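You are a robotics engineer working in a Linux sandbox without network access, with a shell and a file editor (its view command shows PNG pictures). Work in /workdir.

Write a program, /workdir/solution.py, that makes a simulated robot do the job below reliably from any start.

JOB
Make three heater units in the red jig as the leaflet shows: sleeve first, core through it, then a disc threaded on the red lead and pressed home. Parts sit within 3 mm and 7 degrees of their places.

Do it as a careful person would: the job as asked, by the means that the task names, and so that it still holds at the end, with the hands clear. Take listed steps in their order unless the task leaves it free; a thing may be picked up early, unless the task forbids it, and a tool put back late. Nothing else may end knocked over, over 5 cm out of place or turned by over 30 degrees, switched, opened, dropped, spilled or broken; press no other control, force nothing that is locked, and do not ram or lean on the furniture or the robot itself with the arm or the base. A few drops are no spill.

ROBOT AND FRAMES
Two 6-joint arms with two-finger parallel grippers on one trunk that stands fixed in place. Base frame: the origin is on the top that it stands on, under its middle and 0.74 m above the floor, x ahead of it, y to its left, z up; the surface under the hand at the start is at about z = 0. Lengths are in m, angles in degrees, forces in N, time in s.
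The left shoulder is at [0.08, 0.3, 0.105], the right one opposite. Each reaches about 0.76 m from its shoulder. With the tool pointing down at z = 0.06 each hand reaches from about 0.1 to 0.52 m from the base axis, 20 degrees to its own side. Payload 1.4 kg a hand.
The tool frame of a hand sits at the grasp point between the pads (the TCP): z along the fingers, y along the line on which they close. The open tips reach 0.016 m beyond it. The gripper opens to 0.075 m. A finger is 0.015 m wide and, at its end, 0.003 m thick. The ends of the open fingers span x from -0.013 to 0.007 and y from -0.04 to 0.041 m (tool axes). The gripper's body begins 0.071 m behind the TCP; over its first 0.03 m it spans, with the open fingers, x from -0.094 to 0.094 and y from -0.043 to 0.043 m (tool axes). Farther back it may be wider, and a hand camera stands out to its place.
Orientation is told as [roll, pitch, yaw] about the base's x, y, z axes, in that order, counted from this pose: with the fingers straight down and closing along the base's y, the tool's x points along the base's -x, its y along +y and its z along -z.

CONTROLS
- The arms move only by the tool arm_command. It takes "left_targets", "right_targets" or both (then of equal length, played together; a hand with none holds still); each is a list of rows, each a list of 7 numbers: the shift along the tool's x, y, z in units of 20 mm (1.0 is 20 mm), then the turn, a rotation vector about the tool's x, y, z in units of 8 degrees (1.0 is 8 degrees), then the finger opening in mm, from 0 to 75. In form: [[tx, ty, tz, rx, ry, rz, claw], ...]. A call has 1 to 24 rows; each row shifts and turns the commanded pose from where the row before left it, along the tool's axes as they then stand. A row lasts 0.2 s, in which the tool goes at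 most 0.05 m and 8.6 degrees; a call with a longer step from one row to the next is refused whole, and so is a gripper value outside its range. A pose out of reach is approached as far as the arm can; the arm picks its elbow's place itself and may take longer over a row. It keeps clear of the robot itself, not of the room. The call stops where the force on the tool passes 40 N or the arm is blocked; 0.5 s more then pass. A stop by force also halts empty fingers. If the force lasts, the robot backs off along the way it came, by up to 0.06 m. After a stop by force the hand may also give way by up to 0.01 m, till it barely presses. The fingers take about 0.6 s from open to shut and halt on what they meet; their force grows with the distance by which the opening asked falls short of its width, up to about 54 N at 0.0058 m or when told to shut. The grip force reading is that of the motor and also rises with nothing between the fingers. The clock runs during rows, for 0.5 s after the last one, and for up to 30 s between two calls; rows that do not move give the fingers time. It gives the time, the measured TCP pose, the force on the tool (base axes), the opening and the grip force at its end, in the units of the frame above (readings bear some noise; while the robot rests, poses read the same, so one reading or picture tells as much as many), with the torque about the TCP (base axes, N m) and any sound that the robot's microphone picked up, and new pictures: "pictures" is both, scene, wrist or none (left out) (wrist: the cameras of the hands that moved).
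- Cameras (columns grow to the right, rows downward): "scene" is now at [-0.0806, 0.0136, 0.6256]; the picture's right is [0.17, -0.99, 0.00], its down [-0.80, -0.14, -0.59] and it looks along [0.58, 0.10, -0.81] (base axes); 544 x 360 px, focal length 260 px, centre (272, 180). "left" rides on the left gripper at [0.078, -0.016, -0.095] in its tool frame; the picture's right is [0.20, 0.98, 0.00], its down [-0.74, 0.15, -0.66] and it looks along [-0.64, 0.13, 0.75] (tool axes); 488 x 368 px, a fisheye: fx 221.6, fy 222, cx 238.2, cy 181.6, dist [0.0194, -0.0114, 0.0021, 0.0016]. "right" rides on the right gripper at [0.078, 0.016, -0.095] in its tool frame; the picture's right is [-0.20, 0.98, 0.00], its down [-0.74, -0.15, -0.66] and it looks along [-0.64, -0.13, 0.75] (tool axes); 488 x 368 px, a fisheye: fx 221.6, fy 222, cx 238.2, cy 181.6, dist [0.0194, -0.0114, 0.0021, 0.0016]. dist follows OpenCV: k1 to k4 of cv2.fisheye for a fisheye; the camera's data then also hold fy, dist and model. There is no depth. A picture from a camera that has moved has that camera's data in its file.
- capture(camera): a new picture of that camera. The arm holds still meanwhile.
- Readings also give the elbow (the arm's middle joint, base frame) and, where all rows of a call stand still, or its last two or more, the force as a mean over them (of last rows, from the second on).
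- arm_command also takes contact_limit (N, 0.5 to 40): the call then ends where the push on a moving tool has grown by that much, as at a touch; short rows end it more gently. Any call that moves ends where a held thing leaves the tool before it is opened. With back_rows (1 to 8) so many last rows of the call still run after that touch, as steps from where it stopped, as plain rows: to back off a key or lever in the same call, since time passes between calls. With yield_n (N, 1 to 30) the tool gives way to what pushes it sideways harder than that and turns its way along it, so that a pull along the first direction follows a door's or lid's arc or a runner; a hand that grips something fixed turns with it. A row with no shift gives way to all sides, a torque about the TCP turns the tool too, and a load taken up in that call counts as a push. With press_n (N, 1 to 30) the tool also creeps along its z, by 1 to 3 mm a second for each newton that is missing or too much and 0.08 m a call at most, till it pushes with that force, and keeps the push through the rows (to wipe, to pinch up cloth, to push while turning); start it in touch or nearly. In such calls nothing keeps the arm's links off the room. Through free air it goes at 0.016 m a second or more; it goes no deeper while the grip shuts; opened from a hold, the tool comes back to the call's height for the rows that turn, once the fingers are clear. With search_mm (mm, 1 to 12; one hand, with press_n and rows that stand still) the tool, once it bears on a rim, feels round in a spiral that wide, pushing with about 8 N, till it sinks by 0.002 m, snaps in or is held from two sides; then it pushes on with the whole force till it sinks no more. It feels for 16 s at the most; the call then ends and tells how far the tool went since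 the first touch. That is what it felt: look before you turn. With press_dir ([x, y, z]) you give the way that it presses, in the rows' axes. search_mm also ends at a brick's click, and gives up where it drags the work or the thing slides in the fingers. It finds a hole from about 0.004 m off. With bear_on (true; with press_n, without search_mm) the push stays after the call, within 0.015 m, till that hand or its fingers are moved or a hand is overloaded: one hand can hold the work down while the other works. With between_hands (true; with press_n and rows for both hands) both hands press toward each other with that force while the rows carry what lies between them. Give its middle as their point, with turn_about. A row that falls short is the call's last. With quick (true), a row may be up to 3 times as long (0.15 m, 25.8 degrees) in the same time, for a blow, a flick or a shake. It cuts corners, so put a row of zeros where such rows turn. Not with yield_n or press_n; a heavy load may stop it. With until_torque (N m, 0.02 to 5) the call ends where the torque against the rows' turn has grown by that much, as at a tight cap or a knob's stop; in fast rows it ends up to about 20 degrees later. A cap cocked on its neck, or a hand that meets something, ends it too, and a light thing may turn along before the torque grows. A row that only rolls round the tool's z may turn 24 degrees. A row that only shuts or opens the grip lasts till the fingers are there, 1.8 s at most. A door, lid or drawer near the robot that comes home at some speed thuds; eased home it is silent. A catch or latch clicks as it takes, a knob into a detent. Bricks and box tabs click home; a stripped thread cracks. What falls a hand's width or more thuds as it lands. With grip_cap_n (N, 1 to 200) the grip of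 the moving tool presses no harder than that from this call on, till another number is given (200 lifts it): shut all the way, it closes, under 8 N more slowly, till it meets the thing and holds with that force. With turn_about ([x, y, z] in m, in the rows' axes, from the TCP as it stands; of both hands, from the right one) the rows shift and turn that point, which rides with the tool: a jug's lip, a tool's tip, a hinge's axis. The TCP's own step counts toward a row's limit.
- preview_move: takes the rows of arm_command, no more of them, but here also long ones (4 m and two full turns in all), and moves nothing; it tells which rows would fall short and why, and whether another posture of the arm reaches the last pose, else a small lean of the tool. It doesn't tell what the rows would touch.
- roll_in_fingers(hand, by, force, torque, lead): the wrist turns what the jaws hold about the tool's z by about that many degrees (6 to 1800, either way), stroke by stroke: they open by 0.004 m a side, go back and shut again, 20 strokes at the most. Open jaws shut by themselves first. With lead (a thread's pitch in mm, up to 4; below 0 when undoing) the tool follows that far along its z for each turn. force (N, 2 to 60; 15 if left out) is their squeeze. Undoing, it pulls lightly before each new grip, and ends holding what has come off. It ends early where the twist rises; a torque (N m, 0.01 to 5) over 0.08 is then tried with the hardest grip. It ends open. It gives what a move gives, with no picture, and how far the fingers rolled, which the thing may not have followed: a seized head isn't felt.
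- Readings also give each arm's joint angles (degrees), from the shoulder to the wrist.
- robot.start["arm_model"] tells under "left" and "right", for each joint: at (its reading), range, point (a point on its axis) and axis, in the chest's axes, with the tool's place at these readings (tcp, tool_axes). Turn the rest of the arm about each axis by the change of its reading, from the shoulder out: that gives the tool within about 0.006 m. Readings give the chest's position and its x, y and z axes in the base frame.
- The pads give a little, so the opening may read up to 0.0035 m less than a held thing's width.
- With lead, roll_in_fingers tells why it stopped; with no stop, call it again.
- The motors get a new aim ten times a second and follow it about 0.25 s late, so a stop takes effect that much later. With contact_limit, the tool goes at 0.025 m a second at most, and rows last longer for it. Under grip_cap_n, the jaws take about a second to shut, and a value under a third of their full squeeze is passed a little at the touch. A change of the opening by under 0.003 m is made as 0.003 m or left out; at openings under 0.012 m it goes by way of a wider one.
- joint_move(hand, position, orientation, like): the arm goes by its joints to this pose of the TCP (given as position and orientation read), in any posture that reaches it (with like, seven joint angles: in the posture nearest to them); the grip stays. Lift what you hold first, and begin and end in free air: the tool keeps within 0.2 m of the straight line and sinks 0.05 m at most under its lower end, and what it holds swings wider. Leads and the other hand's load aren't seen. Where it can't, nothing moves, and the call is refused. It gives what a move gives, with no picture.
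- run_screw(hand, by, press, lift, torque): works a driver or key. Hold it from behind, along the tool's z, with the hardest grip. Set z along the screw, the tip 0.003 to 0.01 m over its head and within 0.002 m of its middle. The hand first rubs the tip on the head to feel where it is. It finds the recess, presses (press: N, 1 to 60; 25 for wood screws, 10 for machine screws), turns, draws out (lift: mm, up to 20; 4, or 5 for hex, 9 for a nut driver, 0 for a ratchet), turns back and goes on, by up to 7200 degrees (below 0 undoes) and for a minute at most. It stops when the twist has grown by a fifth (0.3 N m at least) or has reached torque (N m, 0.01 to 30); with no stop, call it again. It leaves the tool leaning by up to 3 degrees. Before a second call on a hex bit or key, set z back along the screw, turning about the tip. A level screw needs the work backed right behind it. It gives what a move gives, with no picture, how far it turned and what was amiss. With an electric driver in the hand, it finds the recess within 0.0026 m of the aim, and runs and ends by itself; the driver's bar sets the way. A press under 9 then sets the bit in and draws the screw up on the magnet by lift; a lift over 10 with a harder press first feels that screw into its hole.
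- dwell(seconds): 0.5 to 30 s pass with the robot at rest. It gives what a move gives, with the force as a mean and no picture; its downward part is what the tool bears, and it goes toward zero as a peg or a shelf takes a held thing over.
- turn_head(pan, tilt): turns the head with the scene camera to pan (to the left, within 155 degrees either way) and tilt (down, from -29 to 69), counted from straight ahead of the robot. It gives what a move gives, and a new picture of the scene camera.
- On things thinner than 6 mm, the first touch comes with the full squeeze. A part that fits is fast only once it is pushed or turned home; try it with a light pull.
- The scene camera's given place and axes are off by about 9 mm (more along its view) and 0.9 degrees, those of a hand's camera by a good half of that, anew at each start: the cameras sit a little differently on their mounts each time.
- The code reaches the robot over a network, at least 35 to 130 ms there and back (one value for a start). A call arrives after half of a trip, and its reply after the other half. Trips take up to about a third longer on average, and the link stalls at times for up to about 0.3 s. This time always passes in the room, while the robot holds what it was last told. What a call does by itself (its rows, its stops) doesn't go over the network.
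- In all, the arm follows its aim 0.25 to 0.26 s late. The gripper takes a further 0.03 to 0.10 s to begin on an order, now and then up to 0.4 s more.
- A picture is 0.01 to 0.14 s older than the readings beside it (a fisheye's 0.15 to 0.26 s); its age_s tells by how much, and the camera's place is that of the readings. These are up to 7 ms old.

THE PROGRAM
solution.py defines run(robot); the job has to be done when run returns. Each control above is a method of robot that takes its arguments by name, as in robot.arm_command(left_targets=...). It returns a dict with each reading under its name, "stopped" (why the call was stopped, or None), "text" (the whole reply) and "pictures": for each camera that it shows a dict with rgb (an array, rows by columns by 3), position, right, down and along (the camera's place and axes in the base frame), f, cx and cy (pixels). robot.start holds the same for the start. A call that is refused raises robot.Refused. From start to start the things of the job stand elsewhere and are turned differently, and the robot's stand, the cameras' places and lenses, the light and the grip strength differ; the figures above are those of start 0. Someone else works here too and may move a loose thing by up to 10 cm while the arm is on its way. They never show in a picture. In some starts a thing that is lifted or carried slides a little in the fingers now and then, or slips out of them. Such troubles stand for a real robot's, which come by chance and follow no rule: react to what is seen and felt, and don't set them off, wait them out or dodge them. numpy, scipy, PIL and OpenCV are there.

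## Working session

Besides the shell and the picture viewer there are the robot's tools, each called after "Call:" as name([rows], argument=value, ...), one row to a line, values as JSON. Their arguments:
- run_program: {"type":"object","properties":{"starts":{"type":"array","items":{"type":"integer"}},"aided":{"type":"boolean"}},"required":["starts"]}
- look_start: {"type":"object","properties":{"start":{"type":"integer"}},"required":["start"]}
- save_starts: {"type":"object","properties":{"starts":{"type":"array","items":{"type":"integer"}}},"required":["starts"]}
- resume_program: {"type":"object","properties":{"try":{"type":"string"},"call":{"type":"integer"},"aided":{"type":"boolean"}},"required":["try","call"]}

Start 0 reads:
time: 0.0
left_position: [0.3972, 0.2975, 0.1315]
left_orientation: [-0.2, 0.2, 0.1]
left_force: [-0.3, 0.7, 1.0]
left_wrist_torque: [0.04, 0.02, 0.02]
left_opening: 0.0751
left_grip_force: 0.1
left_joint angles: [0.3, 25.0, 0.0, 72.6, 82.7, 89.8, 0.3]
left_elbow: [0.1912, 0.299, 0.3441]
right_position: [0.3995, -0.2985, 0.1308]
right_orientation: [0.1, -0.3, -0.2]
right_force: [-0.3, -0.3, 0.0]
right_wrist_torque: [-0.04, -0.03, 0.02]
right_opening: 0.0751
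right_grip_force: 0.1
right_joint angles: [0.2, 24.9, 0.0, 72.7, 82.0, 89.9, 0.4]
right_elbow: [0.1909, -0.2999, 0.3439]
chest position: [0.0001, 0.0, 0.105]
chest axes: [[1.0, 0.0, 0.0], [0.0, 1.0, 0.0], [0.0, 0.0, 1.0]]
head pan, tilt: [9.7, 54.0]
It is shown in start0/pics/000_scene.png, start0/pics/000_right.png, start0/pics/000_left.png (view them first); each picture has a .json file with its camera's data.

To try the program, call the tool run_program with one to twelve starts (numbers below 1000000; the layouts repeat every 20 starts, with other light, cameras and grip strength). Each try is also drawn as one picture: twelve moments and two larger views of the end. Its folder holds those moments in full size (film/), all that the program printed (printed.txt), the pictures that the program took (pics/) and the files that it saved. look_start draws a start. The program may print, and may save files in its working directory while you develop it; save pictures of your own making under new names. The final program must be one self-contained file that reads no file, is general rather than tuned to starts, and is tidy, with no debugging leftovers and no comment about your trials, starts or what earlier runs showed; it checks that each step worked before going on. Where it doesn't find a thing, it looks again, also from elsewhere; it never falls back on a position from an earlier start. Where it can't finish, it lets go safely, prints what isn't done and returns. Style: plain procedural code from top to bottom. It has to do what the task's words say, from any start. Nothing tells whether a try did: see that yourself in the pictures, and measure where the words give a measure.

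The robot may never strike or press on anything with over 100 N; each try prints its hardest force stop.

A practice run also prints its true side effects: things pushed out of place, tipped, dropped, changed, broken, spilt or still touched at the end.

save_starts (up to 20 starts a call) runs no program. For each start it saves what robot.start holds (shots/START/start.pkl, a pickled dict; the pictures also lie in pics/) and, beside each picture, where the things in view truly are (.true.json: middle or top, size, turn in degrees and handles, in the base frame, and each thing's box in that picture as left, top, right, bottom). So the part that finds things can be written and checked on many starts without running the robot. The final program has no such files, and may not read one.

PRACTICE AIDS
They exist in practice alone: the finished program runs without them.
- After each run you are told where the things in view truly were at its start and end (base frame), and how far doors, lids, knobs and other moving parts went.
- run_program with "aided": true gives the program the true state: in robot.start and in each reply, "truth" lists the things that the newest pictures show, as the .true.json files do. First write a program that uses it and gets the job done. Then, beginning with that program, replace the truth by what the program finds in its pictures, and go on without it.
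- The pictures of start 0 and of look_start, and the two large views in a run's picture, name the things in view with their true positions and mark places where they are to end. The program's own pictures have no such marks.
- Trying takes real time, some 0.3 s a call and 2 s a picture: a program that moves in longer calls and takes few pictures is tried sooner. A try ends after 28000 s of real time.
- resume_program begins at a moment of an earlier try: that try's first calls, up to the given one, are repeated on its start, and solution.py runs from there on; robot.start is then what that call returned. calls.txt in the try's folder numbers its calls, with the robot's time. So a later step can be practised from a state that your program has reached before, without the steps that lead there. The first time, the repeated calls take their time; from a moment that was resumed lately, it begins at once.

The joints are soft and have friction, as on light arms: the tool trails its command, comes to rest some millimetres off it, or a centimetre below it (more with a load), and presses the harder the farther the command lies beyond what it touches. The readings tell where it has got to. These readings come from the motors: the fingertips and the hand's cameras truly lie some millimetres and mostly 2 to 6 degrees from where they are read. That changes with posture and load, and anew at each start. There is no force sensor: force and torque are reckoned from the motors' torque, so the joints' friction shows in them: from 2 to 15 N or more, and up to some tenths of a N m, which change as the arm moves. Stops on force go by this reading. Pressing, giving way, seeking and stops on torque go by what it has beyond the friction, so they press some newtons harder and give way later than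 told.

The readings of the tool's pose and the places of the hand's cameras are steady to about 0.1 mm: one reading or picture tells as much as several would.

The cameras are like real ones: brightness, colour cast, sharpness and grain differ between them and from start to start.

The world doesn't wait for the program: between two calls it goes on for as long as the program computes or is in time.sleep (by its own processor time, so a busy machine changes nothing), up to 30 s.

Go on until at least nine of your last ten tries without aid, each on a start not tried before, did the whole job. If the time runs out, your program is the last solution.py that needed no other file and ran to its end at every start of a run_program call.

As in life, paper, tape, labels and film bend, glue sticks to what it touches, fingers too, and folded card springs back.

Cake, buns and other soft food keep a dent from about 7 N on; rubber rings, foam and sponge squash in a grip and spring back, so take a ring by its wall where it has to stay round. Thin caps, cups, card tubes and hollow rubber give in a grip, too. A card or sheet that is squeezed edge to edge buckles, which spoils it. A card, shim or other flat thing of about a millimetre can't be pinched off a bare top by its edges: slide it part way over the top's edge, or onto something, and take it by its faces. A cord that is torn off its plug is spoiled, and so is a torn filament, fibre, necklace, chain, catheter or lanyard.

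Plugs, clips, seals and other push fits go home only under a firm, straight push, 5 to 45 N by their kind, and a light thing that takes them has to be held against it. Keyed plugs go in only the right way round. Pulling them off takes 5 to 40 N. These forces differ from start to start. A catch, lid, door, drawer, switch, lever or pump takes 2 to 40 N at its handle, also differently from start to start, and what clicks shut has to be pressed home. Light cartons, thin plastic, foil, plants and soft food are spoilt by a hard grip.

```bash
cd /workdir; ls -laR . | head -100; nproc; free -g; python3 -c "import cv2, scipy, numpy; print(cv2.__version__, scipy.__version__, numpy.__version__)"
```

```text
.:
total 16
drwxr-xr-x  4 agent agent 4096 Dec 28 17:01 .
drwxr-xr-x 22 root  root  4096 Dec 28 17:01 ..
drwxr-xr-x  2 agent agent 4096 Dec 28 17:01 pics
drwxr-xr-x  3 agent agent 4096 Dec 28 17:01 start0

./pics:
total 8
drwxr-xr-x 2 agent agent 4096 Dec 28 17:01 .
drwxr-xr-x 4 agent agent 4096 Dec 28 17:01 ..

./start0:
total 12
drwxr-xr-x 3 agent agent 4096 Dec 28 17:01 .
drwxr-xr-x 4 agent agent 4096 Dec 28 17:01 ..
drwxr-xr-x 2 agent agent 4096 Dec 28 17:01 pics

./start0/pics:
total 792
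drwxr-xr-x 2 agent agent   4096 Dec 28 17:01 .
drwxr-xr-x 3 agent agent   4096 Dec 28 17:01 ..
-rw-r--r-- 1 agent agent    275 Jan  1  1970 000_left.json
-rw-r--r-- 1 agent agent 263580 Jan  1  1970 000_left.png
-rw-r--r-- 1 agent agent    276 Jan  1  1970 000_right.json
-rw-r--r-- 1 agent agent 265238 Jan  1  1970 000_right.png
-rw-r--r-- 1 agent agent    199 Jan  1  1970 000_scene.json
-rw-r--r-- 1 agent agent 255881 Jan  1  1970 000_scene.png
2
               total        used        free      shared  buff/cache   available
Mem:               3           0           3           0           0           3
Swap:              0           0           0
4.12.0 1.16.1 2.3.5
```

View /workdir/start0/pics/000_scene.png

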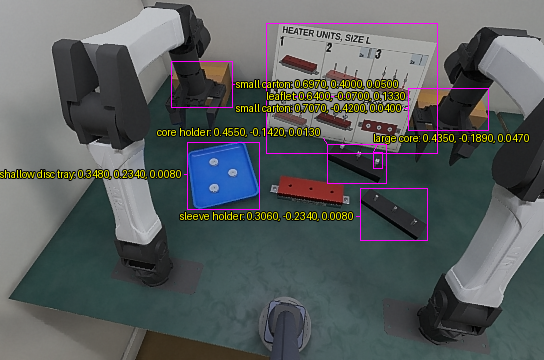

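View /workdir/start0/pics/000_right.png

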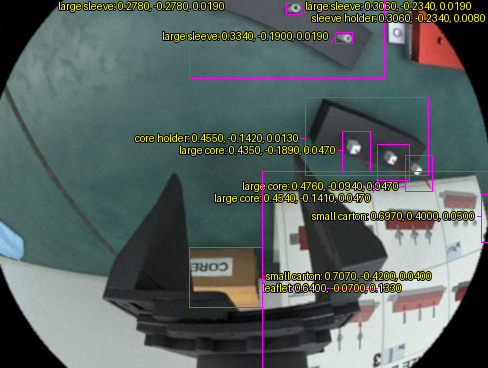

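View /workdir/start0/pics/000_left.png

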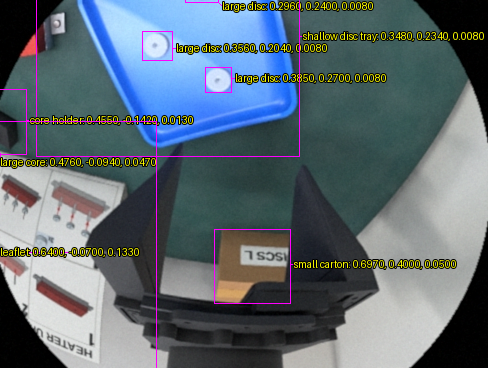

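Call:
save_starts(starts=[0,1,2,3,4,5,6,7,8,9,10,11,12,13,14,15,16,17,18,19])

```text
shots/0: start.pkl, pics/000_scene.true.json, pics/000_right.true.json, pics/000_left.true.json
shots/1: start.pkl, pics/000_scene.true.json, pics/000_right.true.json, pics/000_left.true.json
shots/2: start.pkl, pics/000_scene.true.json, pics/000_right.true.json, pics/000_left.true.json
shots/3: start.pkl, pics/000_scene.true.json, pics/000_right.true.json, pics/000_left.true.json
shots/4: start.pkl, pics/000_scene.true.json, pics/000_right.true.json, pics/000_left.true.json
shots/5: start.pkl, pics/000_scene.true.json, pics/000_right.true.json, pics/000_left.true.json
shots/6: start.pkl, pics/000_scene.true.json, pics/000_right.true.json, pics/000_left.true.json
shots/7: start.pkl, pics/000_scene.true.json, pics/000_right.true.json, pics/000_left.true.json
shots/8: start.pkl, pics/000_scene.true.json, pics/000_right.true.json, pics/000_left.true.json
shots/9: start.pkl, pics/000_scene.true.json, pics/000_right.true.json, pics/000_left.true.json
shots/10: start.pkl, pics/000_scene.true.json, pics/000_right.true.json, pics/000_left.true.json
shots/11: start.pkl, pics/000_scene.true.json, pics/000_right.true.json, pics/000_left.true.json
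shots/12: start.pkl, pics/000_scene.true.json, pics/000_right.true.json, pics/000_left.true.json
shots/13: start.pkl, pics/000_scene.true.json, pics/000_right.true.json, pics/000_left.true.json
shots/14: start.pkl, pics/000_scene.true.json, pics/000_right.true.json, pics/000_left.true.json
shots/15: start.pkl, pics/000_scene.true.json, pics/000_right.true.json, pics/000_left.true.json
shots/16: start.pkl, pics/000_scene.true.json, pics/000_right.true.json, pics/000_left.true.json
shots/17: start.pkl, pics/000_scene.true.json, pics/000_right.true.json, pics/000_left.true.json
shots/18: start.pkl, pics/000_scene.true.json, pics/000_right.true.json, pics/000_left.true.json
shots/19: start.pkl, pics/000_scene.true.json, pics/000_right.true.json, pics/000_left.true.json
```

```bash
cd /workdir; cat start0/pics/*.json; ls -R shots | head -40
```

```text
{"position": [0.3204, 0.2818, 0.2268], "right": [-0.2027, 0.9792, -0.0028], "down": [0.7416, 0.1554, 0.6525], "along": [0.6395, 0.1302, -0.7578], "f": 221.6, "cx": 238.2, "cy": 181.6, "fy": 222.0, "dist": [0.0194, -0.0114, 0.0021, 0.0016], "model": "fisheye", "age_s": 0.257}{"position": [0.3217, -0.2812, 0.2248], "right": [0.2075, 0.9783, 0.0024], "down": [0.7345, -0.1574, 0.6601], "along": [0.6461, -0.1351, -0.7512], "f": 221.6, "cx": 238.2, "cy": 181.6, "fy": 222.0, "dist": [0.0194, -0.0114, 0.0021, 0.0016], "model": "fisheye", "age_s": 0.219}{"position": [-0.0806, 0.0136, 0.6256], "right": [0.1683, -0.9857, 0.0], "down": [-0.7976, -0.1362, -0.5876], "along": [0.5793, 0.0989, -0.8091], "f": 260.4, "cx": 272.0, "cy": 180.0, "age_s": 0.049}shots:
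0
1
10
11
12
13
14
15
16
17
18
19
2
3
4
5
6
7
8
9

shots/0:
pics
start.pkl

shots/0/pics:
000_left.json
000_left.png
000_left.true.json
000_right.json
000_right.png
000_right.true.json
000_scene.json
000_scene.png
000_scene.true.json

shots/1:
pics
start.pkl
```

```bash
cd /workdir; for c in scene left right; do cat shots/0/pics/000_$c.true.json; echo; echo; done; python3 -c "
import pickle
s=pickle.load(open('shots/0/start.pkl','rb'))
for k,v in s.items():
    if k=='pictures':
        for c,p in v.items(): print(c,{a:(b if a!='rgb' else b.shape) for a,b in p.items()})
    else: print(k,':',v)
"
```

```text
{"time_s": 0.0, "things": [{"name": "large sleeve", "centre": [0.334, -0.19, 0.019], "size": [0.006, 0.006, 0.03], "yaw": -123.0, "tilt": 0, "foot_top_z": [0.004, 0.034]}, {"name": "large core", "centre": [0.476, -0.094, 0.047], "size": [0.009, 0.009, 0.085], "yaw": -120.0, "tilt": 2, "foot_top_z": [0.004, 0.089]}, {"name": "large sleeve", "centre": [0.306, -0.234, 0.019], "size": [0.006, 0.006, 0.03], "yaw": -123.0, "tilt": 0, "foot_top_z": [0.004, 0.034]}, {"name": "large core", "centre": [0.454, -0.141, 0.047], "size": [0.009, 0.009, 0.085], "yaw": -111.0, "tilt": 2, "foot_top_z": [0.004, 0.089]}, {"name": "large sleeve", "centre": [0.278, -0.278, 0.019], "size": [0.006, 0.006, 0.03], "yaw": -123.0, "tilt": 0, "foot_top_z": [0.004, 0.034]}, {"name": "large core", "centre": [0.435, -0.189, 0.047], "size": [0.009, 0.009, 0.085], "yaw": -102.0, "tilt": 2, "foot_top_z": [0.004, 0.089], "box": [373, 152, 382, 168]}, {"name": "large disc", "centre": [0.296, 0.24, 0.008], "size": [0.025, 0.025, 0.008], "yaw": -66.0, "tilt": 0, "foot_top_z": [0.004, 0.012]}, {"name": "large disc", "centre": [0.356, 0.204, 0.008], "size": [0.025, 0.025, 0.008], "yaw": -66.0, "tilt": 0, "foot_top_z":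 [0.004, 0.012]}, {"name": "large disc", "centre": [0.385, 0.27, 0.008], "size": [0.025, 0.025, 0.008], "yaw": -66.0, "tilt": 0, "foot_top_z": [0.004, 0.012]}, {"name": "shallow disc tray", "centre": [0.348, 0.234, 0.008], "size": [0.17, 0.2, 0.016], "yaw": -64.0, "tilt": 0, "foot_top_z": [0.0, 0.016], "box": [187, 142, 259, 209]}, {"name": "sleeve holder", "centre": [0.306, -0.234, 0.008], "size": [0.16, 0.048, 0.016], "yaw": -123.0, "tilt": 0, "foot_top_z": [0.0, 0.016], "box": [360, 188, 427, 240]}, {"name": "core holder", "centre": [0.455, -0.142, 0.013], "size": [0.16, 0.048, 0.026], "yaw": -113.0, "tilt": 0, "foot_top_z": [0.0, 0.026], "box": [327, 144, 386, 183]}, {"name": "small carton", "centre": [0.697, 0.4, 0.05], "size": [0.17, 0.12, 0.1], "yaw": -86.0, "tilt": 0, "foot_top_z": [0.0, 0.1], "box": [171, 61, 232, 107]}, {"name": "leaflet", "centre": [0.64, -0.07, 0.133], "size": [0.42, 0.193, 0.265], "yaw": -95.0, "tilt": 0, "foot_top_z": [0.0, 0.265], "box": [266, 23, 437, 153]}, {"name": "small carton", "centre": [0.707, -0.42, 0.04], "size": [0.2, 0.11, 0.08], "yaw": -93.0, "tilt": 0, "foot_top_z": [0.0, 0.08], "box": [408, 88, 488, 130]}]}

{"time_s": 0.0, "things": [{"name": "large sleeve", "centre": [0.334, -0.19, 0.019], "size": [0.006, 0.006, 0.03], "yaw": -123.0, "tilt": 0, "foot_top_z": [0.004, 0.034]}, {"name": "large core", "centre": [0.476, -0.094, 0.047], "size": [0.009, 0.009, 0.085], "yaw": -120.0, "tilt": 2, "foot_top_z": [0.004, 0.089], "box": [-16, 132, -1, 149]}, {"name": "large sleeve", "centre": [0.306, -0.234, 0.019], "size": [0.006, 0.006, 0.03], "yaw": -123.0, "tilt": 0, "foot_top_z": [0.004, 0.034]}, {"name": "large core", "centre": [0.454, -0.141, 0.047], "size": [0.009, 0.009, 0.085], "yaw": -111.0, "tilt": 2, "foot_top_z": [0.004, 0.089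]}, {"name": "large sleeve", "centre": [0.278, -0.278, 0.019], "size": [0.006, 0.006, 0.03], "yaw": -123.0, "tilt": 0, "foot_top_z": [0.004, 0.034]}, {"name": "large core", "centre": [0.435, -0.189, 0.047], "size": [0.009, 0.009, 0.085], "yaw": -102.0, "tilt": 2, "foot_top_z": [0.004, 0.089]}, {"name": "large disc", "centre": [0.296, 0.24, 0.008], "size": [0.025, 0.025, 0.008], "yaw": -66.0, "tilt": 0, "foot_top_z": [0.004, 0.012], "box": [185, -28, 218, 2]}, {"name": "large disc", "centre": [0.356, 0.204, 0.008], "size": [0.025, 0.025, 0.008], "yaw": -66.0, "tilt": 0, "foot_top_z": [0.004, 0.012], "box": [142, 31, 172, 60]}, {"name": "large disc", "centre": [0.385, 0.27, 0.008], "size": [0.025, 0.025, 0.008], "yaw": -66.0, "tilt": 0, "foot_top_z": [0.004, 0.012], "box": [205, 67, 231, 92]}, {"name": "shallow disc tray", "centre": [0.348, 0.234, 0.008], "size": [0.17, 0.2, 0.016], "yaw": -64.0, "tilt": 0, "foot_top_z": [0.0, 0.016], "box": [36, -73, 299, 156]}, {"name": "sleeve holder", "centre": [0.306, -0.234, 0.008], "size": [0.16, 0.048, 0.016], "yaw": -123.0, "tilt": 0, "foot_top_z": [0.0, 0.016]}, {"name": "core holder", "centre": [0.455, -0.142, 0.013], "size": [0.16, 0.048, 0.026], "yaw": -113.0, "tilt": 0, "foot_top_z": [0.0, 0.026], "box": [-16, 89, 26, 154]}, {"name": "small carton", "centre": [0.697, 0.4, 0.05], "size": [0.17, 0.12, 0.1], "yaw": -86.0, "tilt": 0, "foot_top_z": [0.0, 0.1], "box": [214, 229, 290, 303]}, {"name": "leaflet", "centre": [0.64, -0.07, 0.133], "size": [0.42, 0.193, 0.265], "yaw": -95.0, "tilt": 0, "foot_top_z": [0.0, 0.265], "box": [-15, 121, 156, 380]}, {"name": "small carton", "centre": [0.707, -0.42, 0.04], "size": [0.2, 0.11, 0.08], "yaw": -93.0, "tilt": 0, "foot_top_z": [0.0, 0.08]}]}

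{"time_s": 0.0, "things": [{"name": "large sleeve", "centre": [0.334, -0.19, 0.019], "size": [0.006, 0.006, 0.03], "yaw": -123.0, "tilt": 0, "foot_top_z": [0.004, 0.034], "box": [335, 32, 352, 43]}, {"name": "large core", "centre": [0.476, -0.094, 0.047], "size": [0.009, 0.009, 0.085], "yaw": -120.0, "tilt": 2, "foot_top_z": [0.004, 0.089], "box": [405, 155, 432, 191]}, {"name": "large sleeve", "centre": [0.306, -0.234, 0.019], "size": [0.006, 0.006, 0.03], "yaw": -123.0, "tilt": 0, "foot_top_z": [0.004, 0.034], "box": [286, 3, 301, 14]}, {"name": "large core", "centre": [0.454, -0.141, 0.047], "size": [0.009, 0.009, 0.085], "yaw": -111.0, "tilt": 2, "foot_top_z": [0.004, 0.089], "box": [377, 144, 409, 180]}, {"name": "large sleeve", "centre": [0.278, -0.278, 0.019], "size": [0.006, 0.006, 0.03], "yaw": -123.0, "tilt": 0, "foot_top_z": [0.004, 0.034], "box": [231, -21, 240, -10]}, {"name": "large core", "centre": [0.435, -0.189, 0.047], "size": [0.009, 0.009, 0.085], "yaw": -102.0, "tilt": 2, "foot_top_z": [0.004, 0.089], "box": [342, 131, 370, 171]}, {"name": "large disc", "centre": [0.296, 0.24, 0.008], "size": [0.025, 0.025, 0.008], "yaw": -66.0, "tilt": 0, "foot_top_z": [0.004, 0.012]}, {"name": "large disc", "centre": [0.356, 0.204, 0.008], "size": [0.025, 0.025, 0.008], "yaw": -66.0, "tilt": 0, "foot_top_z": [0.004, 0.012]}, {"name": "large disc", "centre": [0.385, 0.27, 0.008], "size": [0.025, 0.025, 0.008], "yaw": -66.0, "tilt": 0, "foot_top_z": [0.004, 0.012]}, {"name": "shallow disc tray", "centre": [0.348, 0.234, 0.008], "size": [0.17, 0.2, 0.016], "yaw": -64.0, "tilt": 0, "foot_top_z": [0.0, 0.016]}, {"name": "sleeve holder", "centre": [0.306, -0.234, 0.008], "size": [0.16, 0.048, 0.016], "yaw": -123.0, "tilt": 0, "foot_top_z": [0.0, 0.016], "box": [189, -45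, 384, 78]}, {"name": "core holder", "centre": [0.455, -0.142, 0.013], "size": [0.16, 0.048, 0.026], "yaw": -113.0, "tilt": 0, "foot_top_z": [0.0, 0.026], "box": [305, 97, 428, 175]}, {"name": "small carton", "centre": [0.697, 0.4, 0.05], "size": [0.17, 0.12, 0.1], "yaw": -86.0, "tilt": 0, "foot_top_z": [0.0, 0.1], "box": [481, 194, 493, 242]}, {"name": "leaflet", "centre": [0.64, -0.07, 0.133], "size": [0.42, 0.193, 0.265], "yaw": -95.0, "tilt": 0, "foot_top_z": [0.0, 0.265], "box": [262, 171, 493, 410]}, {"name": "small carton", "centre": [0.707, -0.42, 0.04], "size": [0.2, 0.11, 0.08], "yaw": -93.0, "tilt": 0, "foot_top_z": [0.0, 0.08], "box": [189, 247, 262, 307]}]}

stopped : None
text : time: 0.0
left_position: [0.3972, 0.2975, 0.1315]
left_orientation: [-0.2, 0.2, 0.1]
left_force: [-0.3, 0.7, 1.0]
left_wrist_torque: [0.04, 0.02, 0.02]
left_opening: 0.0751
left_grip_force: 0.1
left_joint angles: [0.3, 25.0, 0.0, 72.6, 82.7, 89.8, 0.3]
left_elbow: [0.1912, 0.299, 0.3441]
right_position: [0.3995, -0.2985, 0.1308]
right_orientation: [0.1, -0.3, -0.2]
right_force: [-0.3, -0.3, 0.0]
right_wrist_torque: [-0.04, -0.03, 0.02]
right_opening: 0.0751
right_grip_force: 0.1
right_joint angles: [0.2, 24.9, 0.0, 72.7, 82.0, 89.9, 0.4]
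right_elbow: [0.1909, -0.2999, 0.3439]
chest position: [0.0001, 0.0, 0.105]
chest axes: [[1.0, 0.0, 0.0], [0.0, 1.0, 0.0], [0.0, 0.0, 1.0]]
head pan, tilt: [9.7, 54.0]
time : 0.0
left_position : [0.3972, 0.2975, 0.1315]
left_orientation : [-0.2, 0.2, 0.1]
left_force : [-0.3, 0.7, 1.0]
left_wrist_torque : [0.04, 0.02, 0.02]
left_opening : 0.0751
left_grip_force : 0.1
left_joint angles : [0.3, 25.0, 0.0, 72.6, 82.7, 89.8, 0.3]
left_elbow : [0.1912, 0.299, 0.3441]
right_position : [0.3995, -0.2985, 0.1308]
right_orientation : [0.1, -0.3, -0.2]
right_force : [-0.3, -0.3, 0.0]
right_wrist_torque : [-0.04, -0.03, 0.02]
right_opening : 0.0751
right_grip_force : 0.1
right_joint angles : [0.2, 24.9, 0.0, 72.7, 82.0, 89.9, 0.4]
right_elbow : [0.1909, -0.2999, 0.3439]
chest position : [0.0001, 0.0, 0.105]
chest axes : [[1.0, 0.0, 0.0], [0.0, 1.0, 0.0], [0.0, 0.0, 1.0]]
head pan, tilt : [9.7, 54.0]
scene {'position': array([-0.0806,  0.0136,  0.6256]), 'right': array([ 0.1683, -0.9857,  0.    ]), 'down': array([-0.7976, -0.1362, -0.5876]), 'along': array([ 0.5793,  0.0989, -0.8091]), 'f': 260.4, 'cx': 272.0, 'cy': 180.0, 'age_s': 0.049, 'rgb': (360, 544, 3)}
right {'position': array([ 0.3217, -0.2812,  0.2248]), 'right': array([0.2075, 0.9783, 0.0024]), 'down': array([ 0.7345, -0.1574,  0.6601]), 'along': array([ 0.6461, -0.1351, -0.7512]), 'f': 221.6, 'cx': 238.2, 'cy': 181.6, 'fy': 222.0, 'dist': array([ 0.0194, -0.0114,  0.0021,  0.0016]), 'model': 'fisheye', 'age_s': 0.219, 'rgb': (368, 488, 3)}
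left {'position': array([0.3204, 0.2818, 0.2268]), 'right': array([-0.2027,  0.9792, -0.0028]), 'down': array([0.7416, 0.1554, 0.6525]), 'along': array([ 0.6395,  0.1302, -0.7578]), 'f': 221.6, 'cx': 238.2, 'cy': 181.6, 'fy': 222.0, 'dist': array([ 0.0194, -0.0114,  0.0021,  0.0016]), 'model': 'fisheye', 'age_s': 0.257, 'rgb': (368, 488, 3)}
arm_model : {'left': {'at': [0.27, 24.97, 0.0, 72.58, 82.67, 89.81, 0.34], 'range': [[-148.0, 173.0], [-88.0, 118.0], [0.0, 0.0], [2.0, 175.0], [-88.0, 88.0], [2.0, 178.0], [-118.0, 118.0]], 'point': [[0.06, 0.3, -0.0409], [0.08, 0.2999, 0.0], [0.08, 0.2999, 0.0], [0.1914, 0.2994, 0.2394], [0.4422, 0.2982, 0.2667], [0.4814, 0.2981, 0.1925], [0.4418, 0.2981, 0.1574]], 'axis': [[0.0, 0.0, -1.0], [0.0046, 1.0, 0.0], [0.0, 0.0, 0.0], [0.0046, 1.0, 0.0], [0.0046, 1.0, 0.0], [1.0, -0.0046, -0.0037], [0.0038, 0.0033, 1.0]], 'slides': [False, False, False, False, False, False, False], 'tcp': [0.3973, 0.2976, 0.0265], 'tool_axes': [[-1.0, -0.0013, 0.0038], [-0.0013, 1.0, -0.0033], [-0.0038, -0.0033, -1.0]]}, 'right': {'at': [0.18, 24.93, 0.0, 72.71, 82.02, 89.88, 0.38], 'range': [[-148.0, 173.0], [-88.0, 118.0], [0.0, 0.0], [2.0, 175.0], [-88.0, 88.0], [2.0, 178.0], [-118.0, 118.0]], 'point': [[0.06, -0.3, -0.0409], [0.08, -0.2999, 0.0], [0.08, -0.2999, 0.0], [0.1913, -0.2996, 0.2394], [0.4421, -0.2988, 0.2663], [0.482, -0.2987, 0.1925], [0.4427, -0.2987, 0.157]], 'axis': [[0.0, 0.0, 1.0], [-0.0031, 1.0, 0.0], [0.0, 0.0, 0.0], [-0.0031, 1.0, 0.0], [-0.0031, 1.0, 0.0], [-1.0, -0.0031, -0.0059], [0.0059, 0.0022, -1.0]], 'slides': [False, False, False, False, False, False, False], 'tcp': [0.3995, -0.2983, 0.0257], 'tool_axes': [[-1.0, 0.0035, -0.0059], [0.0035, 1.0, 0.0022], [0.0059, 0.0022, -1.0]]}}
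```

```bash
cd /workdir; mkdir -p v; python3 -c "
import cv2,numpy as np
im=cv2.imread('shots/0/pics/000_scene.png')
cv2.imwrite('v/a.png',cv2.resize(im[10:260,170:450],None,fx=4.5,fy=4.5,interpolation=cv2.INTER_CUBIC))
ims=[cv2.imread(f'shots/{i}/pics/000_scene.png') for i in range(20)]
cv2.imwrite('v/b.png',np.vstack([np.hstack(ims[r*3:r*3+3]) for r in range(3)]))
cv2.imwrite('v/c.png',np.vstack([np.hstack(ims[9+r*3:9+r*3+3]) for r in range(3)]))
"
```

```text
(no output)
```

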